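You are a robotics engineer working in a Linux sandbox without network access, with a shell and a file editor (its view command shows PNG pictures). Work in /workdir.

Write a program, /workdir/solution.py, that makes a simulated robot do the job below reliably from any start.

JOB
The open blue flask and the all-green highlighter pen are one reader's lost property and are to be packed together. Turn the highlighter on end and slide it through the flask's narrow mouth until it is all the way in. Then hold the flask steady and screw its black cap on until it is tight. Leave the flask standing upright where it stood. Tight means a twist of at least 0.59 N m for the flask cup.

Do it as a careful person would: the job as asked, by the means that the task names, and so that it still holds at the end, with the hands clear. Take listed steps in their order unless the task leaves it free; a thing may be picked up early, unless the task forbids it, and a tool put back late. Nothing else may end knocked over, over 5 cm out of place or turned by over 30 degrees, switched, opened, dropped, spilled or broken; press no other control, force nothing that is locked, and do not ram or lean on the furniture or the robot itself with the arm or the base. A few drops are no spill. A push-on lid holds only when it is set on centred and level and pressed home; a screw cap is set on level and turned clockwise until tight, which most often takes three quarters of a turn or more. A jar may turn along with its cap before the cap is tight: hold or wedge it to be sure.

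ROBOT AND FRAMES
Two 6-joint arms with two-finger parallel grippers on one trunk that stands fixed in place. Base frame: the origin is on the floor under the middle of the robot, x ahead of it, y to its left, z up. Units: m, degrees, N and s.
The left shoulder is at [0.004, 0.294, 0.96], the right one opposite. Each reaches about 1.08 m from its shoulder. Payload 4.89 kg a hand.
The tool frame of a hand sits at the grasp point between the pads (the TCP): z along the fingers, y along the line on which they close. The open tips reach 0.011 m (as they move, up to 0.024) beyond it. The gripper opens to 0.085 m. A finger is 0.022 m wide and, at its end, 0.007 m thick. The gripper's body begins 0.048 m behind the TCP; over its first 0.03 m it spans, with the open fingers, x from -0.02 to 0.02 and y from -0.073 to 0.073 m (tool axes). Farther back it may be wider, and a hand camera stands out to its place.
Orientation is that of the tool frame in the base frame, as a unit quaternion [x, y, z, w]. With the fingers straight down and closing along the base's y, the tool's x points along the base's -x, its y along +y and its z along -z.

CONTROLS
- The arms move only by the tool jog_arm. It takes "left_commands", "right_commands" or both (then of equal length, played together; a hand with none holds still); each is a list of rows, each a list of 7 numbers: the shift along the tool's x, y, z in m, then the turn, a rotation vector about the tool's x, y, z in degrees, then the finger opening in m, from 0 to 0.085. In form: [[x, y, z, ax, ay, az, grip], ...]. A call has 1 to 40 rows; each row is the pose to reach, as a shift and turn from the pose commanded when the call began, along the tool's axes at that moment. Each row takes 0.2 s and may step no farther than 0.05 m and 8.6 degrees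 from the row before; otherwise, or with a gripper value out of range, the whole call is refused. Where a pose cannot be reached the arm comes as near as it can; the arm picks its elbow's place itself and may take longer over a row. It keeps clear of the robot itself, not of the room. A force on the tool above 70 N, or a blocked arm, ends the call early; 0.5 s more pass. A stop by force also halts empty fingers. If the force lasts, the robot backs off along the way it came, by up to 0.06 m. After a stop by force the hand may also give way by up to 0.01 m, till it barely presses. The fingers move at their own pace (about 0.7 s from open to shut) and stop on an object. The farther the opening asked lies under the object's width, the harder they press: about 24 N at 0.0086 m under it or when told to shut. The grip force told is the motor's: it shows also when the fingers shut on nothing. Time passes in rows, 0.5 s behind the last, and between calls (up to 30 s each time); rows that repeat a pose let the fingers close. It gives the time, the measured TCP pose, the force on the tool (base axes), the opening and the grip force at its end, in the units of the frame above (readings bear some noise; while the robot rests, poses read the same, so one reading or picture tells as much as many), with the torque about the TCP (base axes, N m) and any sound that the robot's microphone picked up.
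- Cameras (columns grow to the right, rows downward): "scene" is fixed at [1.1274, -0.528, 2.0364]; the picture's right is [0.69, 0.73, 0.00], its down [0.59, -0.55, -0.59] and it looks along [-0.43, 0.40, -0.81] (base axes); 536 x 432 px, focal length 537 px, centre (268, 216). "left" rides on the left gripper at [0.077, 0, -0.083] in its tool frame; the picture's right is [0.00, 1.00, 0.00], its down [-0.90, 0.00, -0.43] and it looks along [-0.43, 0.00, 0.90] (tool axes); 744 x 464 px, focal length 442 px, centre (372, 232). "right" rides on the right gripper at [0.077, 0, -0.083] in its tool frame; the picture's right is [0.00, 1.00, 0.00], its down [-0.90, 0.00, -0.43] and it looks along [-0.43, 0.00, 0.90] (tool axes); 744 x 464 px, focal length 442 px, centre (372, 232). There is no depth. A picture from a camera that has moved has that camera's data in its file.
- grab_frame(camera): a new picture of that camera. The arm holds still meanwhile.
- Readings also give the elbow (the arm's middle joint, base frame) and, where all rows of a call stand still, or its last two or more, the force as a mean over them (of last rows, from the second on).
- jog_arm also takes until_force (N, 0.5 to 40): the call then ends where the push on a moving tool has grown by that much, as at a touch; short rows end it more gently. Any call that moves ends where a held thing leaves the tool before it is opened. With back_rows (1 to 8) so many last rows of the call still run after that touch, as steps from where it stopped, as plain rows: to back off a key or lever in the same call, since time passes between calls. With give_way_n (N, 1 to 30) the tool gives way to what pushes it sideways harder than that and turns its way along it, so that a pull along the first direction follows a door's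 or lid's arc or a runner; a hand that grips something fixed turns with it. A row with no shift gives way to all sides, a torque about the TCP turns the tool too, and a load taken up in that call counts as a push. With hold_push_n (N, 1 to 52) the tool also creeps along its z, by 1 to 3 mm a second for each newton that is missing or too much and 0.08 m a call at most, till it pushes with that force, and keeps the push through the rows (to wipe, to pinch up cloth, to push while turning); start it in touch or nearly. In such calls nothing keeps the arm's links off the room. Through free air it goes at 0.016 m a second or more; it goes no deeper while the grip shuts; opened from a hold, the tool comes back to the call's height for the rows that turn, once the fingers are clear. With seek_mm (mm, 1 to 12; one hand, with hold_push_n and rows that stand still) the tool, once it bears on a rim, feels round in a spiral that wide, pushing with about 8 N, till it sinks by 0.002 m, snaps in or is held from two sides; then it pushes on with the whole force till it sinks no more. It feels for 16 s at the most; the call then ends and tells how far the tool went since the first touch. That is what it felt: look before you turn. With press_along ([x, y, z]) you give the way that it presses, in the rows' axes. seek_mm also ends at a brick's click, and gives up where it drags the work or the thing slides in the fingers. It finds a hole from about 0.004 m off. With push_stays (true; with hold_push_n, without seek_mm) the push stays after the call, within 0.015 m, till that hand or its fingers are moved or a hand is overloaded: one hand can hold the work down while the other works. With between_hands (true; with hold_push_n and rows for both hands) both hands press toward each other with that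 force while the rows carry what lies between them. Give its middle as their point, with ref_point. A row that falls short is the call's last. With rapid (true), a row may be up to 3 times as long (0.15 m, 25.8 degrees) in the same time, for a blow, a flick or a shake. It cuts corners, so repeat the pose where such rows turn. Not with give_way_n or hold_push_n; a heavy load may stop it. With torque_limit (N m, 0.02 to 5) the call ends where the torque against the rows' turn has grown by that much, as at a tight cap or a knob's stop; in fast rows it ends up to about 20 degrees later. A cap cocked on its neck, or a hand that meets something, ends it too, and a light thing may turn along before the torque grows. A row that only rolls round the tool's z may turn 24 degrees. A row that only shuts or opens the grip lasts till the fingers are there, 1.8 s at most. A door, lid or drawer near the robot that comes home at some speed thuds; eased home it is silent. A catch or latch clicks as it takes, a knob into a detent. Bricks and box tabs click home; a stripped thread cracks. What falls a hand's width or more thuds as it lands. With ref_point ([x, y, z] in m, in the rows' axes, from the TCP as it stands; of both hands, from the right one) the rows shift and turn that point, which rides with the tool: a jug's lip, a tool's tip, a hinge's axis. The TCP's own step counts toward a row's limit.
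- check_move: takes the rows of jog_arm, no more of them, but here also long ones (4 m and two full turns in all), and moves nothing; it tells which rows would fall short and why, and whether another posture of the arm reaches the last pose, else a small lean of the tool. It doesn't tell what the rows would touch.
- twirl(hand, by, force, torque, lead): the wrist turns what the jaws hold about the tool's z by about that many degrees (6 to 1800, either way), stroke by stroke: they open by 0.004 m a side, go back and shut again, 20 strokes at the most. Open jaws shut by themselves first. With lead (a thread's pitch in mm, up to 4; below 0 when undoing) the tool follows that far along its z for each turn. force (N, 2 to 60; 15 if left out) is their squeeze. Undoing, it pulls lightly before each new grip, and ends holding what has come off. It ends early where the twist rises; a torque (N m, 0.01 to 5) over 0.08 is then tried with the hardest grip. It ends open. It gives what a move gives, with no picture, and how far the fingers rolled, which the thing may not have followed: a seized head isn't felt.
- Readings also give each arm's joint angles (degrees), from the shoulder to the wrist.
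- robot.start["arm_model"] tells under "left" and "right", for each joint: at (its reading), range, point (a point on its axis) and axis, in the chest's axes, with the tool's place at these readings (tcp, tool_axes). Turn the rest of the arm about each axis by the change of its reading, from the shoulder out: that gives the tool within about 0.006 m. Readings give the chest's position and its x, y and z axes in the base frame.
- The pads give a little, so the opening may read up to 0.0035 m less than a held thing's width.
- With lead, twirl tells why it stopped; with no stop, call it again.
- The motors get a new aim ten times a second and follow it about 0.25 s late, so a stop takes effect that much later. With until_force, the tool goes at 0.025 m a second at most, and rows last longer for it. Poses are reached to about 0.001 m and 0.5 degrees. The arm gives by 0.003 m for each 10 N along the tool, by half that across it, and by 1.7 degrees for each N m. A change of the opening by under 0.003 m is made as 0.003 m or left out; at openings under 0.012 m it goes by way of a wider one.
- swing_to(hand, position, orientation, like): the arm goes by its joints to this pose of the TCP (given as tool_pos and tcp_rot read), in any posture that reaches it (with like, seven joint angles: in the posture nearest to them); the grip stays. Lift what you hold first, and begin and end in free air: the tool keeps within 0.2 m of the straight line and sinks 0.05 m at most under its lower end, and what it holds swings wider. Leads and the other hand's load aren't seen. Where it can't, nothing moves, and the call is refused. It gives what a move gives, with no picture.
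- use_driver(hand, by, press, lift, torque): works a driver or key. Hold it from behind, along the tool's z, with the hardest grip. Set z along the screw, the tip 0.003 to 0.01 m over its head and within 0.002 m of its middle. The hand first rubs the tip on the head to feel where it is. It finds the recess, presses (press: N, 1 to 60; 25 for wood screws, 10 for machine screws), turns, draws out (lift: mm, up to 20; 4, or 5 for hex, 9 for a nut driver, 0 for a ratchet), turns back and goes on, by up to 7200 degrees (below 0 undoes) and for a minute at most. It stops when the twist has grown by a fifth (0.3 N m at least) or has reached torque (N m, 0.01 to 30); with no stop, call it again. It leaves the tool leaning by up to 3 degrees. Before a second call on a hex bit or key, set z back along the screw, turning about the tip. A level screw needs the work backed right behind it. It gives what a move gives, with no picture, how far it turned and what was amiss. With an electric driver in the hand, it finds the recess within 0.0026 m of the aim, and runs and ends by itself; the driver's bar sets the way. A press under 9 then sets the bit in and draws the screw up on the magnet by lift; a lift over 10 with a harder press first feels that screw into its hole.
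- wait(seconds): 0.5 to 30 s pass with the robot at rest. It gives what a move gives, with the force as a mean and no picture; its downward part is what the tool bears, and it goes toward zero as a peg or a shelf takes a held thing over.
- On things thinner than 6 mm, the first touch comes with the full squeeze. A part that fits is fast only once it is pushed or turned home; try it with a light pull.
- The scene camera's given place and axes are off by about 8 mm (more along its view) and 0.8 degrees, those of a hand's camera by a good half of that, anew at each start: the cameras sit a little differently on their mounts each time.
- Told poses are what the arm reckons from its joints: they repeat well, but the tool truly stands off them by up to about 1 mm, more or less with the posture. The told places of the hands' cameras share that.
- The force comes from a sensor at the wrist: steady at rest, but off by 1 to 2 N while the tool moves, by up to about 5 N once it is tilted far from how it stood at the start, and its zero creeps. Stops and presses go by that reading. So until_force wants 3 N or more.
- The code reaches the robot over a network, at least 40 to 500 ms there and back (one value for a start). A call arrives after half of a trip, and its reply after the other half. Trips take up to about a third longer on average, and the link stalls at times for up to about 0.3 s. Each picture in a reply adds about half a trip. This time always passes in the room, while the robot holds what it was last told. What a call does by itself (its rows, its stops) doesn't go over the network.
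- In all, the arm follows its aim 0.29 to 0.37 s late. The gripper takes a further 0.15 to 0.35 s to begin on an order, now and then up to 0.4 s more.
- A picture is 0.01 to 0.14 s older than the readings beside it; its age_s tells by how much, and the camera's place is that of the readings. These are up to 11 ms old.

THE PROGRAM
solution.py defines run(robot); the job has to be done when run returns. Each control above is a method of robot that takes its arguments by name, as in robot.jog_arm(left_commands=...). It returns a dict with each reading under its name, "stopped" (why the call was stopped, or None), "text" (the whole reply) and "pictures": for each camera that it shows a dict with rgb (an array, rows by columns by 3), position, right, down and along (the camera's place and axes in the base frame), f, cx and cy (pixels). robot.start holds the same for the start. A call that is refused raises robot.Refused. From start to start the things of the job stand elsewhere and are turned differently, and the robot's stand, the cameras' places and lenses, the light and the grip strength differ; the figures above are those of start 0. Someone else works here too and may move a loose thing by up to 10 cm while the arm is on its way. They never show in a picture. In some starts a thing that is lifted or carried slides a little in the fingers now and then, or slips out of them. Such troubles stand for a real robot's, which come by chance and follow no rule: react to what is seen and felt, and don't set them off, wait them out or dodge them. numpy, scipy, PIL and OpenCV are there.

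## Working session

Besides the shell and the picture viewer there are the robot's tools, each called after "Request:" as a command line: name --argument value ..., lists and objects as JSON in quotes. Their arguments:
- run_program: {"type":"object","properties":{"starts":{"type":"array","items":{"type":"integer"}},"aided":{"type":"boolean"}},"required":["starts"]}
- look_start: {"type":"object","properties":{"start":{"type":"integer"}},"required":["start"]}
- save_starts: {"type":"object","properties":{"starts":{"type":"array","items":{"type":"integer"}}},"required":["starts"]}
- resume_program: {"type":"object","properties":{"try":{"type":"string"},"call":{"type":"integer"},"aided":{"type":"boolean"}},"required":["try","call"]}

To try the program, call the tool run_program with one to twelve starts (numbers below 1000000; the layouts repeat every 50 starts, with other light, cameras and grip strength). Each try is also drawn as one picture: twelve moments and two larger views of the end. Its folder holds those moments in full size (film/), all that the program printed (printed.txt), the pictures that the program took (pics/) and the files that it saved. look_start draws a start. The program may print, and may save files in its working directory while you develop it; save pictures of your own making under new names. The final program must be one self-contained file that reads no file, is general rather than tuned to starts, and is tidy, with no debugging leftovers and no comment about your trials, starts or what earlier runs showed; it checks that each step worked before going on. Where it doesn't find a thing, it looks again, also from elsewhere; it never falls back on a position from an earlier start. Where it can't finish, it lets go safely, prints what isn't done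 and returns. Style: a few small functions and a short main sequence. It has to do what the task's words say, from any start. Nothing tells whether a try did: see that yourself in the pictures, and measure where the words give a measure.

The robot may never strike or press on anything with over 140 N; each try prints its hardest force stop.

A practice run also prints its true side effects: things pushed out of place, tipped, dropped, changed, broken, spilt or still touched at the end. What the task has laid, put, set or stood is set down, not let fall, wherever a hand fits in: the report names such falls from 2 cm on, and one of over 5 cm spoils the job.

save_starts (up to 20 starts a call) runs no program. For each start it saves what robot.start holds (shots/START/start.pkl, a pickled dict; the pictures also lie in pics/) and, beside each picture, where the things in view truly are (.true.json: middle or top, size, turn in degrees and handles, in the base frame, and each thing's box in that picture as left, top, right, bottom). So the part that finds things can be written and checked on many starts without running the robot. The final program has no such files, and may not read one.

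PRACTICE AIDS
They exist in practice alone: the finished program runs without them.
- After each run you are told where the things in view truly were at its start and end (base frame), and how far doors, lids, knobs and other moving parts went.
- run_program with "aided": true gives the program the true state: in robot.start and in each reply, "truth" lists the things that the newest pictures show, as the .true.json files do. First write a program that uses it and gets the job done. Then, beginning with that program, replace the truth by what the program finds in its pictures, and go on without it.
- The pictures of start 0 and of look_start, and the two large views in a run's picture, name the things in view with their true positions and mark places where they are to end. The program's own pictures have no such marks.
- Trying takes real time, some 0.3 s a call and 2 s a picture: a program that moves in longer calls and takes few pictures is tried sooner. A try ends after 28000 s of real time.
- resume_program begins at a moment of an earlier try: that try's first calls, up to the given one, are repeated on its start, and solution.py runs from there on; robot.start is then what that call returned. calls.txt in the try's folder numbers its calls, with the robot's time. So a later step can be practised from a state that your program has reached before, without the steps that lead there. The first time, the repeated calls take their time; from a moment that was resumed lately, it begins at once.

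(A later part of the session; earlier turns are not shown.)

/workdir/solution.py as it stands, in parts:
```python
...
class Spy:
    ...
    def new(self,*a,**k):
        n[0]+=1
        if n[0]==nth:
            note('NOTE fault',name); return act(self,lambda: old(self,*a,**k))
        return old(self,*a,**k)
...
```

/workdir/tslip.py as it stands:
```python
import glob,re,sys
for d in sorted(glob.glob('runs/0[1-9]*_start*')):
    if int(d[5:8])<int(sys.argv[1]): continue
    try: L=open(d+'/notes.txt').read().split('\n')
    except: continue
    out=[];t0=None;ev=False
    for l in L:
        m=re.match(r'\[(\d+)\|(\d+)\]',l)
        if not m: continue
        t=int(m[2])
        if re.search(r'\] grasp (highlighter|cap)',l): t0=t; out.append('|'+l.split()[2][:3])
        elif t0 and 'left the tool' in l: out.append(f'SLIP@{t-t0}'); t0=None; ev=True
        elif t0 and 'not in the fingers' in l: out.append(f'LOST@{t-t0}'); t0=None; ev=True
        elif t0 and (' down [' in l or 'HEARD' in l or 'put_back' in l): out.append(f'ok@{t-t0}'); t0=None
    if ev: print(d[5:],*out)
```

```bash
cd /workdir && python tslip.py 27; for r in 029_start45 029_start35 028_start10; do echo == $r; grep -E "grasp|STOP|TROUBLE|MOVED flask|measure cap|check_move no|go right (turn_cap|approach|over)" runs/$r/notes.txt | cut -c1-175 | head -36; done; grep -E "calibrate|measure flask|TROUBLE|MOVED vac" runs/029_start37/notes.txt | cut -c1-170 | head -14
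```

```text
027_start0 |hig SLIP@2 |hig ok@26 |cap ok@10
027_start5 |hig SLIP@17 |hig SLIP@11 |hig ok@30 |cap
029_start35 |hig ok@24 |cap SLIP@7 |cap SLIP@1 |cap |cap |cap |cap ok@16
029_start4 |hig SLIP@11 |hig ok@25 |cap
029_start45 |hig ok@25 |cap SLIP@4 |cap SLIP@7 |cap ok@9 |cap ok@9 |cap ok@9 |cap SLIP@4
== 029_start45
[26|46] TROUBLE the highlighter has been moved
[55|104] grasp highlighter 0.016
[76|146] measure cap [ 0.821  -0.2996  0.75    0.      0.    ] 0.9583
[87|168] grasp flask 0.0741
[91|177] go right approach [ 0.791 -0.304  0.887  8.992 15.   ]
[92|177] measure cap [ 0.8197 -0.2995  0.75    0.      0.    ] 0.8833
[95|186] grasp cap 0.073
[98|190] STOP stopped in row 6 (right hand): the held thing left the tool; the commanded 
[98|190]   T MOVED flask cup [ 0.813 -0.317  0.783] yaw -95.0 tilt 0 from [ 0.819 -0.298  0.814] L [0.7692, 0.0841, 0.8805] R [0.8186, -0.2993, 0.9874]
[98|190] TROUBLE the right hand was stopped short
[120|234] measure cap [ 0.8143 -0.3161  0.75    0.      0.    ] 0.9333
[131|256] grasp flask 0.0737
[135|265] go right approach [ 0.784 -0.32   0.887  7.842 15.   ]
[136|265] measure cap [ 0.8134 -0.3159  0.75    0.      0.    ] 0.8083
[139|274] grasp cap 0.0718
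[143|281] STOP stopped in row 5 (right hand): the held thing left the tool; the commanded 
[143|281]   T MOVED flask cup [ 1.015 -0.008  0.788] yaw -66.0 tilt 92 from [ 0.808 -0.197  1.101] L [0.7698, 0.0847, 0.8806] R [0.8032, -0.0629, 1.1063]
[143|281] TROUBLE the right hand was stopped short
[144|283]   T MOVED flask cup [ 1.006 -0.01   0.787] yaw -67.0 tilt 90 from [ 1.015 -0.008  0.788] L [0.7698, 0.0845, 0.8806] R [0.8032, -0.0633, 1.1762]
[173|338] measure cap [ 1.006  -0.0101  0.75   22.3125 90.    ] 0.8167
[177|345] go right approach [ 0.957 -0.03   0.897 22.312 40.   ]
[178|345] measure cap [ 1.0044 -0.0101  0.75   22.8455 90.    ] 0.8417
[181|354] grasp cap 0.0741
[182|356] TROUBLE the right hand finds no clear way
[188|370]   T MOVED flask cup [ 1.007 -0.012  0.786] yaw -66.0 tilt 90 from [ 1.006 -0.01   0.786] L [0.4189, 0.4987, 1.1808] R [1.0033, -0.0109, 0.7841]
[207|405] measure cap [ 1.0067 -0.0116  0.75   22.361  90.    ] 0.8417
[211|412] go right approach [ 0.958 -0.032  0.897 22.361 40.   ]
[212|412] measure cap [ 1.0052 -0.0118  0.75   23.1131 90.    ] 0.6333
[213|418] STOP stopped in row 9 (right hand): the force on the tool changed by as much as 
[216|422] grasp cap 0.0737
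[217|424] TROUBLE the right hand finds no clear way
[242|473] measure cap [ 1.0061 -0.0094  0.75   21.318  90.    ] 0.8167
[246|480] go right approach [ 0.957 -0.029  0.897 21.318 40.   ]
[247|480] measure cap [ 1.0048 -0.0094  0.75   21.7434 90.    ] 0.6583
[248|486] STOP stopped in row 9 (right hand): the force on the tool changed by as much as 
[251|490] grasp cap 0.0737
== 029_start35
[27|51] grasp highlighter 0.0156
[49|94] measure cap [ 0.8187 -0.3011  0.75    0.      0.    ] 0.9583
[60|119] grasp flask 0.0731
[64|128] go right approach [ 0.789 -0.306  0.887  8.906 15.   ]
[65|128] measure cap [ 0.8185 -0.3007  0.75    0.      0.    ] 0.5917
[68|137] grasp cap 0.0729
[71|144] STOP stopped in row 16 (right hand): the held thing left the tool; the commanded
[71|144]   T MOVED flask cup [ 0.83  -0.45   0.784] yaw 87.0 tilt 180 from [ 0.82  -0.3    0.843] L [0.8417, -0.0522, 0.8804] R [0.8497, -0.1604, 1.1056]
[71|144] TROUBLE the right hand was stopped short
[93|190] measure cap [  0.8272  -0.4501   0.75     0.     180.    ] 0.7667
[96|193] measure cap [  0.827   -0.4504   0.75     0.     180.    ] 0.7792
[101|205] go right approach [   0.769   -0.55     0.835 -120.     -50.   ]
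[102|205] measure cap [  0.8287  -0.4507   0.75     0.     180.    ] 0.7167
[105|215] grasp cap 0.0725
[106|216] STOP stopped in row 6 (right hand): the held thing left the tool; the commanded 
[106|216] TROUBLE the right hand was stopped short
[128|259] measure cap [  0.8384  -0.4498   0.75     0.     180.    ] 0.8042
[133|270] go right approach [   0.781   -0.55     0.835 -120.     -50.   ]
[134|270] measure cap [  0.84  -0.45   0.75   0.   180.  ] 0.7292
[137|280] grasp cap 0.0731
[140|285] go right turn_cap [   0.841   -0.45     0.842 -120.013  -49.671]
[142|291] STOP stopped in row 2 (right hand): the force on the tool changed by as much as 
[143|294]   T MOVED flask cup [ 0.763 -0.451  0.786] yaw 150.0 tilt 90 from [ 0.759 -0.449  0.787] L [0.4199, 0.5003, 1.18] R [0.7589, -0.4495, 0.7889]
[151|310] measure cap [  0.7617  -0.451    0.75   239.8692  90.    ] 0.65
[156|321] go right approach [   0.704   -0.551    0.835 -120.131  -50.   ]
[157|321] measure cap [  0.7625  -0.4518   0.75   239.7632  90.    ] 0.5583
[160|331] grasp cap 0.0736
[163|337] go right turn_cap [   0.763   -0.452    0.842 -120.439  -49.617]
[165|343] STOP stopped in row 2 (right hand): the force on the tool changed by as much as 
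[166|345]   T MOVED flask cup [ 0.759 -0.448  0.787] yaw 154.0 tilt 90 from [ 0.729 -0.404  0.799] L [0.4199, 0.5003, 1.18] R [0.748, -0.3721, 0.7959]
[174|362] measure cap [  0.7541  -0.4483   0.75   244.6069  90.    ] 0.725
[177|365] measure cap [  0.7575  -0.448    0.75   245.3768  90.    ] 0.7167
[182|376] go right approach [   0.709   -0.553    0.835 -114.623  -50.   ]
[183|376] measure cap [  0.7582  -0.449    0.75   244.3684  90.    ] 0.5417
[186|386] grasp cap 0.072
[189|391] go right turn_cap [   0.758   -0.45     0.842 -114.762  -50.048]
== 028_start10
[17|221] measure cap [  0.5553  -0.1372   0.75     0.     180.    ] 0.8208
[22|231] go right approach [  0.655  -0.195   0.835 -30.    -50.   ]
[23|231] measure cap [  0.5565  -0.138    0.75     0.     180.    ] 0.6792
[26|241] grasp cap 0.0737
[29|246] go right turn_cap [  0.556  -0.138   0.842 -30.046 -49.916]
[31|253] STOP stopped in row 2 (right hand): the force on the tool changed by as much as 
[39|269] measure cap [  0.6083  -0.4416   0.75   -27.2616  90.    ] 0.775
[43|277] go right approach [  0.561  -0.417   0.897 -27.262  40.   ]
[44|277] measure cap [  0.6084  -0.4405   0.75   330.2652  90.    ] 0.7417
[45|284] STOP stopped in row 9 (right hand): the force on the tool changed by as much as 
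[48|288] grasp cap 0.0745
[51|294] go right turn_cap [  0.606  -0.439   0.846 -27.259  40.217]
[53|300] STOP stopped in row 2 (right hand): the force on the tool changed by as much as 
[61|315] measure cap [  0.5846  -0.6019   0.75   -26.962   90.    ] 0.8083
[66|326] STOP stopped in row 16 (right hand): the arm was blocked (hand on something outs
[66|326] TROUBLE the right hand was stopped short
[83|361] measure cap [  0.5844  -0.6018   0.75   -27.3607  90.    ] 0.775
[87|368] go right approach [  0.537  -0.577   0.897 -27.361  40.   ]
[88|368] measure cap [  0.5845  -0.6013   0.75   331.0688  90.    ] 0.8
[89|376] STOP stopped in row 9 (right hand): the force on the tool changed by as much as 
[92|380] grasp cap 0.0737
[95|385] go right turn_cap [  0.582  -0.601   0.847 -27.581  39.894]
[97|391] STOP stopped in row 2 (right hand): the force on the tool changed by as much as 
[98|393]   T MOVED flask cup [ 0.602 -0.523  0.787] yaw -118.0 tilt 90 from [ 0.601 -0.525  0.786] L [0.4206, 0.5002, 1.1798] R [0.5982, -0.5233, 0.7872]
[105|406] measure cap [  0.6023  -0.5235   0.75   -25.7102  90.    ] 0.8083
[110|417] go right approach [  0.706  -0.573   0.835 -25.71  -50.   ]
[111|417] measure cap [  0.6029  -0.5234   0.75   332.1497  90.    ] 0.5583
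[112|425]   T MOVED flask cup [ 0.601 -0.525  0.786] yaw -118.0 tilt 90 from [ 0.602 -0.523  0.787] L [0.4206, 0.5002, 1.1798] R [0.6029, -0.5228, 0.7827]
[114|427] grasp cap 0.0745
[117|433] go right turn_cap [  0.603  -0.523   0.843 -25.593 -50.167]
[119|439] STOP stopped in row 2 (right hand): the force on the tool changed by as much as 
[127|454] measure cap [ 0.6002 -0.5233  0.75    0.      0.    ] 0.9667
[138|479] grasp flask 0.0724
[142|489] go right approach [  0.599  -0.523   0.892 -10.824   0.   ]
[143|489] measure cap [  0.7512  -0.4326   0.75   116.7314  90.    ] 0.225
[143|489] measure cap [ 0.5999 -0.523   0.75    0.      0.    ] 0.8917
[5|9] measure flask [0.4294 0.3276 0.75   0.     0.    ] 0.6667
[7|14] go right calibrate [  0.581   0.274   1.114 111.705  30.   ]
[10|18] go right calibrate [ 0.42   0.309  1.161 63.705 15.   ]
[14|22] go right calibrate [ 0.231  0.234  1.065 63.705 45.   ]
[15|22] calibrate [0.4268 0.3225 0.75  ] [-0.0007 -0.0045  0.0028 -0.0047  0.0007 -0.0031] 0.4
[15|22] TROUBLE the views of the flask do not agree
[30|53] measure flask [0.4292 0.3272 0.75   0.     0.    ] 0.6729
[35|58] measure flask [0.4296 0.3275 0.75   0.     0.    ] 0.6562
[37|63] go right calibrate [  0.581   0.274   1.114 111.693  30.   ]
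[40|67] go right calibrate [ 0.421  0.309  1.161 63.693 15.   ]
[44|71] go right calibrate [ 0.231  0.234  1.065 63.693 45.   ]
[45|71] calibrate [0.427  0.3223 0.75  ] [-0.0006 -0.0045  0.0023 -0.0048  0.0004 -0.0039] 0.45
[67|119] measure flask [0.4274 0.3227 0.75   0.     0.    ] 0.7125
[85|154] measure flask [0.428  0.3223 0.75   0.     0.    ] 0.6167
```

```bash
cd /workdir && sed -n '/^\[43|/,/^\[67|/p' runs/028_start10/notes.txt | cut -c1-230; sed -n '/^\[87|/,/^\[99|/p' runs/028_start10/notes.txt | cut -c1-200; echo; sed -n '/^\[156|/,/^\[168|/p' runs/029_start35/notes.txt | cut -c1-200; python - <<'E'
import pickle
from PIL import Image,ImageDraw
def get(run,calls):
    L=pickle.load(open(f'runs/{run}/log.pkl','rb'))
    return [(run,l) for l in L if int(l['tag'].split()[0]) in calls]
L=get('028_start10',range(39,64))+get('029_start45',range(173,182))+get('029_start37',(15,))
w,h=496,310; n=len(L); c=4
W=Image.new('RGB',(w*c,h*((n+c-1)//c)))
for i,(r,l) in enumerate(L):
    im=Image.fromarray(l['pic']['rgb']); im.thumbnail((w,h)); ImageDraw.Draw(im).text((4,4),f"{r} {l['tag']} {l['cam']}",fill='yellow'); W.paste(im,((i%c)*w,(i//c)*h))
W.save('m.png')
E
```

```text
[43|277] go right approach [  0.561  -0.417   0.897 -27.262  40.   ]
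[44|277] measure cap [  0.6084  -0.4405   0.75   330.2652  90.    ] 0.7417
[45|284] STOP stopped in row 9 (right hand): the force on the tool changed by as much as 
[47|285] unmoved cap 0.4583 [ 0.0011 -0.0003  0.     -0.6842  0.    ]
[48|288]   T held flask cup [-3.1703 -0.7474  3.4685] tilt 90 pitch 40.2 z 0.786
[48|288] grasp cap 0.0745
[51|294] go right turn_cap [  0.606  -0.439   0.846 -27.259  40.217]
[53|300] STOP stopped in row 2 (right hand): the force on the tool changed by as much as 
[57|310] go right park [ 0.42 -0.5   1.18  0.    0.  ]
[60|315] go right look_for [  0.501  -0.572   1.139 -18.994   0.   ]
[61|315] measure cap [  0.5846  -0.6019   0.75   -26.962   90.    ] 0.8083
[66|326] STOP stopped in row 16 (right hand): the arm was blocked (hand on something outs
[66|326] TROUBLE the right hand was stopped short
[71|338] go right park [ 0.42 -0.5   1.18  0.    0.  ]
[76|348] go left park [0.42 0.5  1.18 0.   0.  ]
[79|355] go right look_for [ 0.404 -0.113  1.232 41.743  0.   ]
[80|355] measure flask [ 0.4665 -0.0566  0.75    0.      0.    ] 0.7875
[82|361] go right look_for [  0.505  -0.574   1.139 -19.128   0.   ]
[83|361] measure cap [  0.5844  -0.6018   0.75   -27.3607  90.    ] 0.775
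[87|368] go right approach [  0.537  -0.577   0.897 -27.361  40.   ]
[88|368] measure cap [  0.5845  -0.6013   0.75   331.0688  90.    ] 0.8
[89|376] STOP stopped in row 9 (right hand): the force on the tool changed by as much as 
[91|377] unmoved cap 0.4167 [ 0.0009 -0.0002  0.     -0.6123  0.    ]
[92|380]   T held flask cup [-2.0469 -0.6001  3.148 ] tilt 90 pitch 39.9 z 0.786
[92|380] grasp cap 0.0737
[95|385] go right turn_cap [  0.582  -0.601   0.847 -27.581  39.894]
[97|391] STOP stopped in row 2 (right hand): the force on the tool changed by as much as 
[98|393]   T MOVED flask cup [ 0.602 -0.523  0.787] yaw -118.0 tilt 90 from [ 0.601 -0.525  0.786] L [0.4206, 0.5002, 1.1798] R [0.5982, -0.5233, 0.7872]
[101|401] go right park [ 0.42 -0.5   1.18  0.    0.  ]
[104|406] go right look_for [  0.516  -0.507   1.139 -10.839   0.   ]
[105|406] measure cap [  0.6023  -0.5235   0.75   -25.7102  90.    ] 0.8083
[110|417] go right approach [  0.706  -0.573   0.835 -25.71  -50.   ]
[111|417] measure cap [  0.6029  -0.5234   0.75   332.1497  90.    ] 0.5583
[112|425]   T MOVED flask cup [ 0.601 -0.525  0.786] yaw -118.0 tilt 90 from [ 0.602 -0.523  0.787] L [0.4206, 0.5002, 1.1798] R [0.6029, -0.5228, 0.7827]
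[113|425] unmoved cap 0.3917 [-0.0021 -0.001   0.      0.3788  0.    ]
[114|427]   T held flask cup [ 3.7576 -0.1345 -0.3354] tilt 90 pitch -50.2 z 0.786
[114|427] grasp cap 0.0745
[117|433] go right turn_cap [  0.603  -0.523   0.843 -25.593 -50.167]
[119|439] STOP stopped in row 2 (right hand): the force on the tool changed by as much as 
[123|449] go right park [ 0.42 -0.5   1.18  0.    0.  ]
[126|454] go right look_for [  0.52   -0.508   1.139 -10.801   0.   ]
[127|454] measure cap [ 0.6002 -0.5233  0.75    0.      0.    ] 0.9667
[129|460] go right watch_flask [ 0.283 -0.234  1.172 90.    30.   ]
[130|460] measure flask [ 0.4671 -0.0556  0.75    0.      0.    ] 0.6896
[134|471] go left approach [  0.428   0.025   0.911 -64.438  70.   ]
[135|471] measure flask [ 0.4671 -0.0557  0.75    0.      0.    ] 0.6875
[137|476] unmoved flask 0.6875 [-0.      0.0001  0.      0.      0.    ]
[138|479] grasp flask 0.0724
[142|489] go right approach [  0.599  -0.523   0.892 -10.824   0.   ]
[143|489] measure cap [  0.7512  -0.4326   0.75   116.7314  90.    ] 0.225
[143|489] measure cap [ 0.5999 -0.523   0.75    0.      0.    ] 0.8917
[145|496] unmoved cap 0.2667 [-0.0005  0.      0.      0.      0.    ]
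[146|499]   T held flask cup [ 0.632  -0.4278  1.6993] tilt 0 pitch -0.0 z 0.783
[146|499] grasp cap 0.0724
[150|509] go right over_flask [  0.51   -0.09    1.099 -38.177  -0.011]
[151|509] stage [ 0.4668 -0.0569  0.75  ] 0.7354
[154|517] STOP stopped in row 4 (right hand): the force on the tool changed by as much as 
[154|517] down [0.0004 0.0005 0.007 ]
[161|535]   T held flask cup [0.2182 0.6338 0.7005] tilt 0 pitch -0.1 z 0.986
[162|537] turn [  0.4667  -0.0564   0.9865 175.4142  -0.1145] [-0.03  0.09  0.06] [-1.4 -1.3 10. ] [89.0, -155.0]
[163|538] turn [  0.4667  -0.0564   0.9864 163.7884  -0.1134] [-0.03  0.08  0.05] [-0.4 -0.3  6.7] [89.0, -167.0]
[164|540] turn [  0.4667  -0.0564   0.9863 151.7608  -0.1111] [-0.04  0.13  0.05] [-0.8 -0.8  7.8] [89.0, -179.0]
[165|541] turn [  0.4667  -0.0564   0.9862 139.7597  -0.1076] [-0.01  0.13  0.06] [-1.  -1.1  7.9] [89.0, 169.0]
[166|543] turn [  0.4668  -0.0564   0.986  127.6895  -0.1028] [0.   0.06 0.05] [-1.7 -1.5  8. ] [89.0, 157.0]
[167|544] turn [  0.4668  -0.0564   0.9859 115.7342  -0.158 ] [-0.01  0.12  0.06] [-1.  -1.   7.8] [89.0, 145.0]
[168|546] turn [  0.4668  -0.0565   0.9857 103.6469  -0.1609] [-0.05  0.14  0.04] [-0.7 -0.7  7. ] [89.0, 133.0]
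[169|547] turn [ 0.4667 -0.0564  0.9856 91.7827 -0.162 ] [-0.03  0.17  0.07] [-1.  -1.2  8.3] [89.0, 121.0]
[170|549] turn [ 0.4667 -0.0564  0.9855 79.6112 -0.1614] [-0.01  0.04  0.08] [-1.  -1.1  7.3] [89.0, 109.0]
[171|550] turn [ 0.4667 -0.0563  0.9854 67.666  -0.0951] [0.   0.17 0.05] [-0.4 -0.8  7. ] [89.0, 97.0]
[172|552] turn [ 0.4666 -0.0562  0.9853 55.6932 -0.1013] [-0.01  0.06  0.05] [-0.5 -1.2  7.2] [89.0, 85.0]
[173|553] turn [ 0.4666 -0.0561  0.9852 43.6879 -0.1064] [0.01 0.12 0.08] [-0.7 -1.   7.2] [89.0, 73.0]
[174|554]   T held flask cup [ 0.1849 -1.061   1.    ] tilt 0 pitch 0.0 z 0.984
[174|554] turn [ 0.4666 -0.056   0.985  31.6862  0.    ] [0.02 0.18 0.02] [-0.5 -1.2  7.8] [89.0, 61.0]
[175|556] turn [ 0.4665 -0.0562  0.9849 19.6973  0.0196] [0.   0.11 0.06] [-0.1 -0.2  7.3] [89.0, 49.0]
[176|557] turn [ 0.4663 -0.0562  0.9847  7.4529  0.    ] [-0.02  0.07  0.05] [-0.7 -0.3  7.1] [89.0, 37.0]
[177|559] turn [ 0.4662 -0.0565  0.9846 -4.4712  0.1101] [0.05 0.11 0.07] [0.6 0.4 7.2] [89.0, 25.0]
[178|560] turn [  0.4663  -0.0562   0.9844 -16.2115   0.0973] [-0.06  0.07  0.06] [0.  0.6 7.1] [89.0, 13.0]
[179|562] turn [  0.4662  -0.0564   0.9843 -28.2391   0.0832] [0.11 0.1  0.05] [1.  0.8 6.9] [89.0, 1.0]
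[180|563] turn [  0.4664  -0.056    0.984  -40.495    0.1075] [-0.08  0.12  0.05] [-0.2 -0.4  7.4] [89.0, -11.0]
[181|565] turn [  0.4664  -0.0562   0.9839 -52.3105   0.1028] [0.   0.04 0.03] [0.3 1.2 7.3] [89.0, -23.0]
[182|566] turn [  0.4663  -0.0564   0.9838 -64.4238  -0.0611] [0.03 0.1  0.05] [0.8 1.1 7.5] [89.0, -35.0]
[183|568] turn [  0.4664  -0.0563   0.9837 -76.3531  -0.0708] [0.   0.11 0.07] [0.7 1.3 7.2] [89.0, -47.0]
[184|569] turn [  0.4665  -0.0563   0.9836 -88.3792   0.0822] [0.   0.11 0.07] [0.7 1.2 7.4] [89.0, -59.0]
[191|589]   T held flask cup [-0.6875  0.7285  3.3995] tilt 0 pitch 0.2 z 0.983
[192|590] turn [  0.4667  -0.057    0.9862 175.6428   0.2378] [-0.05  0.1   0.07] [ 0.6  2.4 10. ] [89.0, -71.0]
[193|592] turn [  0.4667  -0.0569   0.9861 163.9014   0.2591] [-0.03  0.11  0.05] [0.5 2.2 9.4] [89.0, -82.0]
[194|593] turn [  0.4667  -0.057    0.9859 151.8716   0.1669] [-0.02  0.05  0.08] [0.6 2.3 7.5] [89.0, -94.0]
[195|595] turn [  0.4666  -0.0571   0.9858 139.867    0.1863] [0.03 0.08 0.07] [0.9 1.9 7.9] [89.0, -107.0]
[196|596] turn [  0.4667  -0.0569   0.9856 128.2014   0.2031] [0.01 0.03 0.2 ] [-0.1  0.7  8. ] [89.0, -118.0]
[197|598]   T held flask cup [ 0.1399 -0.0206  0.6   ] tilt 0 pitch 0.1 z 0.982
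[197|598] turn [  0.4669  -0.0569   0.9826 125.0754   0.0569] [-0.07  0.16  0.18] [-3.3 -2.3 23.5] [89.0, -120.0]
[198|599]   T held flask cup [-0.0228 -0.3599 -3.    ] tilt 0 pitch 0.3 z 0.982
[198|599] turn [  0.4667  -0.0572   0.979  122.2026   0.2562] [-0.06  0.3   0.31] [-2.7 -2.  24.2] [89.0, -121.0]
[199|601] turn [  0.4667  -0.0571   0.979  119.4294   0.2558] [-0.15  0.32  0.46] [-4.7 -3.2 31.5] [89.0, -124.0]
[200|602] turn [  0.4666  -0.0571   0.979  116.6574   0.0975] [-0.1   0.36  0.51] [-3.1 -2.6 28.2] [89.0, -126.0]
[201|604] turn [  0.4666  -0.057    0.9789 113.9859   0.0961] [-0.13  0.25  0.61] [-3.7 -2.2 27.5] [88.0, -129.0]
[202|605] turn [  0.4665  -0.057    0.9789 111.095    0.1592] [-0.05  0.36  0.82] [-3.9 -3.9 30.5] [88.0, -132.0]
[203|606] turn [  0.4664  -0.0569   0.9789 108.3918   0.0929] [-0.12  0.36  0.94] [-4.2 -3.6 31.3] [88.0, -135.0]
[204|608] turn [  0.4664  -0.0569   0.9788 105.2749   0.1606] [-0.16  0.27  1.07] [-4.6 -3.3 31.5] [88.0, -138.0]
[210|622] go right park [ 0.42 -0.5   1.18  0.    0.  ]
[216|637] go left park [0.42 0.5  1.18 0.   0.  ]
[219|644] go right watch_flask [ 0.467 -0.261  1.2   90.    30.   ]
[220|644] cap_is_on 0.6958 [ 0.4665 -0.0569  0.75    0.      0.    ] 0.1988 [-0.0835 -0.4379  0.    ] 0.625
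[222|650] go right park [ 0.42 -0.5   1.18  0.    0.  ]
[87|368] go right approach [  0.537  -0.577   0.897 -27.361  40.   ]
[88|368] measure cap [  0.5845  -0.6013   0.75   331.0688  90.    ] 0.8
[89|376] STOP stopped in row 9 (right hand): the force on the tool changed by as much as 
[91|377] unmoved cap 0.4167 [ 0.0009 -0.0002  0.     -0.6123  0.    ]
[92|380]   T held flask cup [-2.0469 -0.6001  3.148 ] tilt 90 pitch 39.9 z 0.786
[92|380] grasp cap 0.0737
[95|385] go right turn_cap [  0.582  -0.601   0.847 -27.581  39.894]
[97|391] STOP stopped in row 2 (right hand): the force on the tool changed by as much as 
[98|393]   T MOVED flask cup [ 0.602 -0.523  0.787] yaw -118.0 tilt 90 from [ 0.601 -0.525  0.786] L [0.4206, 0.5002, 1.1798] R [0.5982, -0.5233, 0.7872]
[101|401] go right park [ 0.42 -0.5   1.18  0.    0.  ]
[104|406] go right look_for [  0.516  -0.507   1.139 -10.839   0.   ]
[105|406] measure cap [  0.6023  -0.5235   0.75   -25.7102  90.    ] 0.8083
[110|417] go right approach [  0.706  -0.573   0.835 -25.71  -50.   ]
[111|417] measure cap [  0.6029  -0.5234   0.75   332.1497  90.    ] 0.5583
[112|425]   T MOVED flask cup [ 0.601 -0.525  0.786] yaw -118.0 tilt 90 from [ 0.602 -0.523  0.787] L [0.4206, 0.5002, 1.1798] R [0.6029, -0.5228, 0.7827]
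[113|425] unmoved cap 0.3917 [-0.0021 -0.001   0.      0.3788  0.    ]
[114|427]   T held flask cup [ 3.7576 -0.1345 -0.3354] tilt 90 pitch -50.2 z 0.786
[114|427] grasp cap 0.0745
[117|433] go right turn_cap [  0.603  -0.523   0.843 -25.593 -50.167]
[119|439] STOP stopped in row 2 (right hand): the force on the tool changed by as much as 
[123|449] go right park [ 0.42 -0.5   1.18  0.    0.  ]
[126|454] go right look_for [  0.52   -0.508   1.139 -10.801   0.   ]
[127|454] measure cap [ 0.6002 -0.5233  0.75    0.      0.    ] 0.9667
[129|460] go right watch_flask [ 0.283 -0.234  1.172 90.    30.   ]
[130|460] measure flask [ 0.4671 -0.0556  0.75    0.      0.    ] 0.6896
[134|471] go left approach [  0.428   0.025   0.911 -64.438  70.   ]
[135|471] measure flask [ 0.4671 -0.0557  0.75    0.      0.    ] 0.6875
[137|476] unmoved flask 0.6875 [-0.      0.0001  0.      0.      0.    ]
[138|479] grasp flask 0.0724
[142|489] go right approach [  0.599  -0.523   0.892 -10.824   0.   ]
[143|489] measure cap [  0.7512  -0.4326   0.75   116.7314  90.    ] 0.225
[143|489] measure cap [ 0.5999 -0.523   0.75    0.      0.    ] 0.8917
[145|496] unmoved cap 0.2667 [-0.0005  0.      0.      0.      0.    ]
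[146|499]   T held flask cup [ 0.632  -0.4278  1.6993] tilt 0 pitch -0.0 z 0.783
[146|499] grasp cap 0.0724
[150|509] go right over_flask [  0.51   -0.09    1.099 -38.177  -0.011]
[151|509] stage [ 0.4668 -0.0569  0.75  ] 0.7354
[154|517] STOP stopped in row 4 (right hand): the force on the tool changed by as much as 
[154|517] down [0.0004 0.0005 0.007 ]
[161|535]   T held flask cup [0.2182 0.6338 0.7005] tilt 0 pitch -0.1 z 0.986
[162|537] turn [  0.4667  -0.0564   0.9865 175.4142  -0.1145] [-0.03  0.09  0.06] [-1.4 -1.3 10. ] [89.0, -155.0]
[163|538] turn [  0.4667  -0.0564   0.9864 163.7884  -0.1134] [-0.03  0.08  0.05] [-0.4 -0.3  6.7] [89.0, -167.0]
[164|540] turn [  0.4667  -0.0564   0.9863 151.7608  -0.1111] [-0.04  0.13  0.05] [-0.8 -0.8  7.8] [89.0, -179.0]
[165|541] turn [  0.4667  -0.0564   0.9862 139.7597  -0.1076] [-0.01  0.13  0.06] [-1.  -1.1  7.9] [89.0, 169.0]
[166|543] turn [  0.4668  -0.0564   0.986  127.6895  -0.1028] [0.   0.06 0.05] [-1.7 -1.5  8. ] [89.0, 157.0]
[167|544] turn [  0.4668  -0.0564   0.9859 115.7342  -0.158 ] [-0.01  0.12  0.06] [-1.  -1.   7.8] [89.0, 145.0]
[168|546] turn [  0.4668  -0.0565   0.9857 103.6469  -0.1609] [-0.05  0.14  0.04] [-0.7 -0.7  7. ] [89.0, 133.0]
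[169|547] turn [ 0.4667 -0.0564  0.9856 91.7827 -0.162 ] [-0.03  0.17  0.07] [-1.  -1.2  8.3] [89.0, 121.0]
[170|549] turn [ 0.4667 -0.0564  0.9855 79.6112 -0.1614] [-0.01  0.04  0.08] [-1.  -1.1  7.3] [89.0, 109.0]
[171|550] turn [ 0.4667 -0.0563  0.9854 67.666  -0.0951] [0.   0.17 0.05] [-0.4 -0.8  7. ] [89.0, 97.0]
[172|552] turn [ 0.4666 -0.0562  0.9853 55.6932 -0.1013] [-0.01  0.06  0.05] [-0.5 -1.2  7.2] [89.0, 85.0]
[173|553] turn [ 0.4666 -0.0561  0.9852 43.6879 -0.1064] [0.01 0.12 0.08] [-0.7 -1.   7.2] [89.0, 73.0]
[174|554]   T held flask cup [ 0.1849 -1.061   1.    ] tilt 0 pitch 0.0 z 0.984
[174|554] turn [ 0.4666 -0.056   0.985  31.6862  0.    ] [0.02 0.18 0.02] [-0.5 -1.2  7.8] [89.0, 61.0]
[175|556] turn [ 0.4665 -0.0562  0.9849 19.6973  0.0196] [0.   0.11 0.06] [-0.1 -0.2  7.3] [89.0, 49.0]
[176|557] turn [ 0.4663 -0.0562  0.9847  7.4529  0.    ] [-0.02  0.07  0.05] [-0.7 -0.3  7.1] [89.0, 37.0]
[177|559] turn [ 0.4662 -0.0565  0.9846 -4.4712  0.1101] [0.05 0.11 0.07] [0.6 0.4 7.2] [89.0, 25.0]
[178|560] turn [  0.4663  -0.0562   0.9844 -16.2115   0.0973] [-0.06  0.07  0.06] [0.  0.6 7.1] [89.0, 13.0]
[179|562] turn [  0.4662  -0.0564   0.9843 -28.2391   0.0832] [0.11 0.1  0.05] [1.  0.8 6.9] [89.0, 1.0]
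[180|563] turn [  0.4664  -0.056    0.984  -40.495    0.1075] [-0.08  0.12  0.05] [-0.2 -0.4  7.4] [89.0, -11.0]
[181|565] turn [  0.4664  -0.0562   0.9839 -52.3105   0.1028] [0.   0.04 0.03] [0.3 1.2 7.3] [89.0, -23.0]
[182|566] turn [  0.4663  -0.0564   0.9838 -64.4238  -0.0611] [0.03 0.1  0.05] [0.8 1.1 7.5] [89.0, -35.0]
[183|568] turn [  0.4664  -0.0563   0.9837 -76.3531  -0.0708] [0.   0.11 0.07] [0.7 1.3 7.2] [89.0, -47.0]
[184|569] turn [  0.4665  -0.0563   0.9836 -88.3792   0.0822] [0.   0.11 0.07] [0.7 1.2 7.4] [89.0, -59.0]
[191|589]   T held flask cup [-0.6875  0.7285  3.3995] tilt 0 pitch 0.2 z 0.983
[192|590] turn [  0.4667  -0.057    0.9862 175.6428   0.2378] [-0.05  0.1   0.07] [ 0.6  2.4 10. ] [89.0, -71.0]
[193|592] turn [  0.4667  -0.0569   0.9861 163.9014   0.2591] [-0.03  0.11  0.05] [0.5 2.2 9.4] [89.0, -82.0]
[194|593] turn [  0.4667  -0.057    0.9859 151.8716   0.1669] [-0.02  0.05  0.08] [0.6 2.3 7.5] [89.0, -94.0]
[195|595] turn [  0.4666  -0.0571   0.9858 139.867    0.1863] [0.03 0.08 0.07] [0.9 1.9 7.9] [89.0, -107.0]
[196|596] turn [  0.4667  -0.0569   0.9856 128.2014   0.2031] [0.01 0.03 0.2 ] [-0.1  0.7  8. ] [89.0, -118.0]
[197|598]   T held flask cup [ 0.1399 -0.0206  0.6   ] tilt 0 pitch 0.1 z 0.982
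[197|598] turn [  0.4669  -0.0569   0.9826 125.0754   0.0569] [-0.07  0.16  0.18] [-3.3 -2.3 23.5] [89.0, -120.0]
[198|599]   T held flask cup [-0.0228 -0.3599 -3.    ] tilt 0 pitch 0.3 z 0.982
[198|599] turn [  0.4667  -0.0572   0.979  122.2026   0.2562] [-0.06  0.3   0.31] [-2.7 -2.  24.2] [89.0, -121.0]
[199|601] turn [  0.4667  -0.0571   0.979  119.4294   0.2558] [-0.15  0.32  0.46] [-4.7 -3.2 31.5] [89.0, -124.0]
[200|602] turn [  0.4666  -0.0571   0.979  116.6574   0.0975] [-0.1   0.36  0.51] [-3.1 -2.6 28.2] [89.0, -126.0]
[201|604] turn [  0.4666  -0.057    0.9789 113.9859   0.0961] [-0.13  0.25  0.61] [-3.7 -2.2 27.5] [88.0, -129.0]
[202|605] turn [  0.4665  -0.057    0.9789 111.095    0.1592] [-0.05  0.36  0.82] [-3.9 -3.9 30.5] [88.0, -132.0]
[203|606] turn [  0.4664  -0.0569   0.9789 108.3918   0.0929] [-0.12  0.36  0.94] [-4.2 -3.6 31.3] [88.0, -135.0]
[204|608] turn [  0.4664  -0.0569   0.9788 105.2749   0.1606] [-0.16  0.27  1.07] [-4.6 -3.3 31.5] [88.0, -138.0]
[210|622] go right park [ 0.42 -0.5   1.18  0.    0.  ]
[216|637] go left park [0.42 0.5  1.18 0.   0.  ]
[219|644] go right watch_flask [ 0.467 -0.261  1.2   90.    30.   ]
[220|644] cap_is_on 0.6958 [ 0.4665 -0.0569  0.75    0.      0.    ] 0.1988 [-0.0835 -0.4379  0.    ] 0.625
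[222|650] go right park [ 0.42 -0.5   1.18  0.    0.  ]

[156|321] go right approach [   0.704   -0.551    0.835 -120.131  -50.   ]
[157|321] measure cap [  0.7625  -0.4518   0.75   239.7632  90.    ] 0.5583
[159|328] unmoved cap 0.3833 [ 0.0009  0.0017  0.     -1.306   0.    ]
[160|331]   T held flask cup [ 4.5139 -0.4958 -0.8421] tilt 90 pitch -50.1 z 0.786
[160|331] grasp cap 0.0736
[161|334]   T held flask cup [-30.5246   0.0129  21.53  ] tilt 141 pitch -49.6 z 0.805
[163|337] go right turn_cap [   0.763   -0.452    0.842 -120.439  -49.617]
[165|343] STOP stopped in row 2 (right hand): the force on the tool changed by as much as 
[166|345]   T MOVED flask cup [ 0.759 -0.448  0.787] yaw 154.0 tilt 90 from [ 0.729 -0.404  0.799] L [0.4199, 0.5003, 1.18] R [0.748, -0.3721, 0.7959]
[170|356] go right park [ 0.42 -0.5   1.18  0.    0.  ]
[173|362] go right look_for [ 0.664 -0.378  1.139  3.975  0.   ]
[174|362] measure cap [  0.7541  -0.4483   0.75   244.6069  90.    ] 0.725
[176|365] go right look_for [ 0.67  -0.445  1.139 -2.331  0.   ]
[177|365] measure cap [  0.7575  -0.448    0.75   245.3768  90.    ] 0.7167
[182|376] go right approach [   0.709   -0.553    0.835 -114.623  -50.   ]
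[183|376] measure cap [  0.7582  -0.449    0.75   244.3684  90.    ] 0.5417
[185|383] unmoved cap 0.3583 [0.0017 0.0029 0.     0.0493 0.    ]
[186|386]   T held flask cup [ 5.1698  0.1561 -0.3726] tilt 90 pitch -50.0 z 0.787
[186|386] grasp cap 0.072
[189|391] go right turn_cap [   0.758   -0.45     0.842 -114.762  -50.048]
[191|397] STOP stopped in row 2 (right hand): the force on the tool changed by as much as 
[192|400]   T MOVED flask cup [ 0.746 -0.365  0.783] yaw 141.0 tilt 0 from [ 0.745 -0.366  0.785] L [0.4199, 0.5003, 1.1799] R [0.7437, -0.3695, 0.7873]
[196|410] go right park [ 0.42 -0.5   1.18  0.    0.  ]
[199|416] go right look_for [ 0.66  -0.375  1.139  4.247  0.   ]
[200|416] measure cap [ 0.7447 -0.3661  0.75    0.      0.    ] 0.9417
[202|422] go right watch_flask [ 0.663 -0.231  1.172 90.    30.   ]
[203|422] measure flask [ 0.8475 -0.0536  0.75    0.      0.    ] 0.7438
[207|433] go left approach [  0.761  -0.029   0.911 -16.023  70.   ]
[208|433] measure flask [ 0.8474 -0.0536  0.75    0.      0.    ] 0.7438
[210|438] unmoved flask 0.7167 [-0. -0.  0.  0.  0.]
[211|441] grasp flask 0.0731
[215|450] go right approach [ 0.714 -0.368  0.887  4.505 15.   ]
[216|450] measure cap [ 0.7457 -0.3659  0.75    0.      0.    ] 0.6417
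[218|457] unmoved cap 0.3 [-0.0008  0.0003  0.      0.      0.    ]
[219|460]   T held flask cup [-0.1458 -0.1323  0.9702] tilt 0 pitch 15.0 z 0.783
[219|460] grasp cap 0.0731
[223|469] go right over_flask [ 0.876 -0.051  1.11   4.957 14.951]
[224|469] stage [ 0.8449 -0.054   0.75  ] 0.65
[227|476] STOP stopped in row 3 (right hand): the force on the tool changed by as much as 
[227|476] down [0.0011 0.0004 0.0075]
[229|480]   T MOVED flask cup [ 0.847 -0.054  0.986] yaw 135.0 tilt 0 from [ 0.846 -0.054  0.988] L [0.8423, -0.0525, 0.88] R [0.8451, -0.0547, 0.9894]
[234|493]   T held flask cup [ 0.9913 -0.168  -0.0957] tilt 0 pitch -0.2 z 0.986
[235|494] turn [  0.8448  -0.0538   0.9858 164.2583  -0.3404] [-0.03  0.11  0.03] [0.4 0.6 9.1] [-38.0, 123.0]
[236|496]   T MOVED vacuum flask [ 0.846 -0.054  0.877] yaw -38.0 tilt 0 from [ 0.846 -0.052  0.876] L [0.8422, -0.0526, 0.8801] R [0.8448, -0.0536, 0.9858]
[236|496] turn [  0.8448  -0.0536   0.9858 152.3452  -0.4177] [0.04 0.08 0.06] [-0.6  1.2  7.1] [-38.0, 111.0]
[237|497] turn [  0.8448  -0.0532   0.9855 140.2303  -0.4312] [0.   0.15 0.07] [0.1 1.6 9.2] [-38.0, 99.0]
[238|498] turn [  0.8446  -0.053    0.9854 128.0495  -0.3619] [-0.08  0.06  0.07] [0.8 1.9 8.2] [-38.0, 86.0]
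[239|500] turn [  0.845   -0.0531   0.9853 116.2448  -0.292 ] [-0.06  0.08  0.06] [0.5 2.4 7. ] [-38.0, 75.0]
[240|501] turn [  0.8447  -0.0532   0.9852 103.9692  -0.2002] [-0.01  0.17  0.06] [1.6 2.2 7. ] [-38.0, 62.0]
[241|503] turn [ 0.8448 -0.0532  0.9851 92.1073 -0.168 ] [-0.03  0.1   0.06] [1.4 2.6 8.6] [-38.0, 50.0]
[242|504] turn [ 0.845  -0.0531  0.985  80.1833  0.0139] [-0.02  0.13  0.07] [1.3 2.5 7.9] [-38.0, 39.0]
[243|506] turn [ 0.8449 -0.0532  0.985  68.0788  0.1257] [0.01 0.1  0.08] [1.4 2.4 7.4] [-38.0, 26.0]
[244|507] turn [ 0.8451 -0.0533  0.9848 56.1041  0.3036] [0.01 0.14 0.07] [2.  2.6 8.5] [-38.0, 14.0]
[245|508] turn [ 0.8454 -0.053   0.9847 44.0496  0.3617] [ 0.11 -0.03  0.05] [2.8 1.6 6.5] [-38.0, 2.0]
[246|510] turn [ 0.8453 -0.0531  0.9845 32.0482  0.4723] [ 0.05 -0.05  0.06] [3.1 2.1 7.7] [-38.0, -10.0]
[247|511] turn [ 0.8456 -0.0533  0.9842 20.0364  0.3783] [ 0.12 -0.04  0.06] [3.1 1.4 8.1] [-38.0, -22.0]
[248|512] turn [ 0.8455 -0.0537  0.9841  8.1475  0.4737] [-0.06  0.06  0.05] [2.4 1.7 6.6] [-38.0, -34.0]
[249|514] turn [ 0.8459 -0.0537  0.9839 -3.8978  0.3359] [ 0.11 -0.09  0.07] [2.2 1.6 7.9] [-38.0, -46.0]
[250|515] turn [  0.8457  -0.0538   0.984  -15.87     0.4225] [ 0.16 -0.02  0.05] [2.5 0.9 8.1] [-38.0, -58.0]
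[251|517] turn [  0.8459  -0.0539   0.9839 -27.6545   0.3903] [ 0.13 -0.05  0.07] [2.4 1.  8. ] [-38.0, -69.0]
[252|518] turn [  0.8461  -0.0539   0.9837 -39.7307   0.2453] [ 0.12 -0.05  0.06] [1.5 0.1 8.2] [-38.0, -81.0]
[253|520] turn [  0.845   -0.0544   0.9836 -51.7966   0.4151] [0.08 0.08 0.07] [ 1.6 -0.7  8.3] [-38.0, -94.0]
[254|521] turn [  0.8451  -0.0544   0.9834 -63.912    0.365 ] [0.02 0.12 0.05] [ 1.9 -1.4  8.3] [-38.0, -106.0]
[255|522] turn [  0.8449  -0.0546   0.9833 -75.7792   0.221 ] [0.03 0.19 0.06] [ 1.9 -1.7  8.7] [-38.0, -117.0]
[256|524] turn [  0.8447  -0.0546   0.9831 -87.7307   0.0922] [-0.03  0.15  0.06] [ 1.9 -1.1  8.3] [-38.0, -129.0]
[257|525] turn [  0.8451  -0.0546   0.9831 -99.9779   0.0455] [0.   0.09 0.02] [ 1.  -1.7  7.3] [-38.0, -142.0]
[259|529] NOTE fault screw_stroke
[259|529] TROUBLE injected
[265|546] go right park [ 0.42 -0.5   1.18  0.    0.  ]
[271|562] go left park [0.42 0.5  1.18 0.   0.  ]
[274|569] go right watch_flask [ 0.792 -0.251  1.2   75.    30.   ]
[275|569] cap_is_on 0.6583 [ 0.8465 -0.0542  0.75    0.      0.    ] 0.1999 [ 0.0873 -0.1556  0.    ] 0.6417
[277|573] go right look_for [ 0.639 -0.15   1.163 24.999 25.   ]
[278|573] measure flask [ 0.8453 -0.0544  0.75    0.      0.    ] 0.5833
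[280|577] go right watch_flask [ 0.662 -0.232  1.172 90.    30.   ]
[281|577] measure flask [ 0.8474 -0.0542  0.75    0.      0.    ] 0.5958
[285|588] go left approach [  0.761  -0.029   0.911 -16.057  70.   ]
[286|588] measure flask [ 0.8477 -0.054   0.75    0.      0.    ] 0.6083
[288|594] unmoved flask 0.5167 [-0.0002 -0.0003  0.      0.      0.    ]
[289|596] grasp flask 0.0729
[291|601] go right over_flask [ 0.848 -0.054  1.06   4.925 15.   ]
[297|619]   T held flask cup [-1.6817  0.1287  3.4066] tilt 0 pitch 0.2 z 0.983
[298|620] turn [  0.8476  -0.0542   0.9863 164.3715   0.2426] [ 0.14 -0.14  0.06] [1.3 1.3 7.8] [-38.0, -153.0]
[299|622] turn [  0.8479  -0.0543   0.9861 152.2331   0.3611] [ 0.21 -0.14  0.06] [0.8 0.4 6.5] [-38.0, -165.0]
[300|623] turn [  0.8474  -0.0547   0.986  140.2297   0.1078] [ 0.18 -0.15  0.06] [1.1 0.6 7.3] [-38.0, -177.0]
[301|625] turn [  0.8473  -0.0549   0.9859 128.0486   0.103 ] [ 0.17 -0.22  0.08] [-1.7 -0.2  7.8] [-38.0, 171.0]
[302|626] turn [  0.8472  -0.0551   0.9858 116.1471   0.0972] [ 0.16 -0.2   0.06] [-1.5 -0.1  7.7] [-38.0, 159.0]
[303|628] turn [  0.8474  -0.0549   0.9857 104.2904   0.1106] [ 0.14 -0.12  0.14] [-2.5 -1.1  8.1] [-38.0, 147.0]
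[304|629] turn [ 0.8469 -0.0548  0.9855 93.0788 -0.    ] [ 0.05 -0.08  0.6 ] [-1.7 -0.5  7.9] [-39.0, 136.0]
[305|630]   T held flask cup [-1.8055 -0.3768 -0.7989] tilt 0 pitch 0.0 z 0.982
[305|630] turn [ 0.8466 -0.0548  0.9812 89.1896  0.0011] [-0.01  0.08  0.05] [-1.2 -0.6 21.4] [-39.0, 135.0]
[306|632] turn [ 0.8467 -0.0543  0.9807 86.9232 -0.3897] [-0.36 -0.04  0.53] [-1.4  0.3 27.8] [-39.0, 134.0]
[307|633]   T MOVED highlighter [ 0.847 -0.054  0.819] yaw -36.0 tilt 90 from [ 0.845 -0.054  0.819] L [0.8425, -0.0521, 0.8796] R [0.8478, -0.0547, 0.9805]
[307|633]   T MOVED vacuum flask [ 0.848 -0.054  0.877] yaw -42.0 tilt 0 from [ 0.846 -0.054  0.877] L [0.8425, -0.0521, 0.8796] R [0.8478, -0.0547, 0.9805]
[307|633] turn [ 0.8478 -0.0547  0.9805 84.1645 -0.4527] [-0.33 -0.17  0.62] [ 0.4  1.1 29.9] [-42.0, 131.0]
[308|634] turn [ 0.848  -0.0543  0.9802 81.4038 -0.3494] [-0.31 -0.26  0.72] [-0.8  1.4 29.4] [-42.0, 129.0]
[309|636] turn [ 0.8481 -0.0546  0.9802 78.5557 -0.1692] [-0.32 -0.14  0.84] [ 0.5  0.9 29.7] [-43.0, 126.0]
[310|637]   T held flask cup [-0.1667  0.1211 -1.8021] tilt 0 pitch -0.1 z 0.982
[310|637] turn [ 0.8481 -0.0552  0.9802 75.459  -0.0582] [-0.33 -0.16  0.89] [ 2.6  0.5 29.9] [-44.0, 123.0]
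[318|657] go right park [ 0.42 -0.5   1.18  0.    0.  ]
[324|672] go left park [0.42 0.5  1.18 0.   0.  ]
[327|679] go right watch_flask [ 0.795 -0.251  1.2   75.    30.   ]
[328|679] cap_is_on 0.6917 [ 0.8484 -0.0555  0.75    0.      0.    ] 0.1994 [ 0.0368 -0.1129  0.    ] 0.65
[330|685] go right park [ 0.42 -0.5   1.18  0.    0.  ]
```

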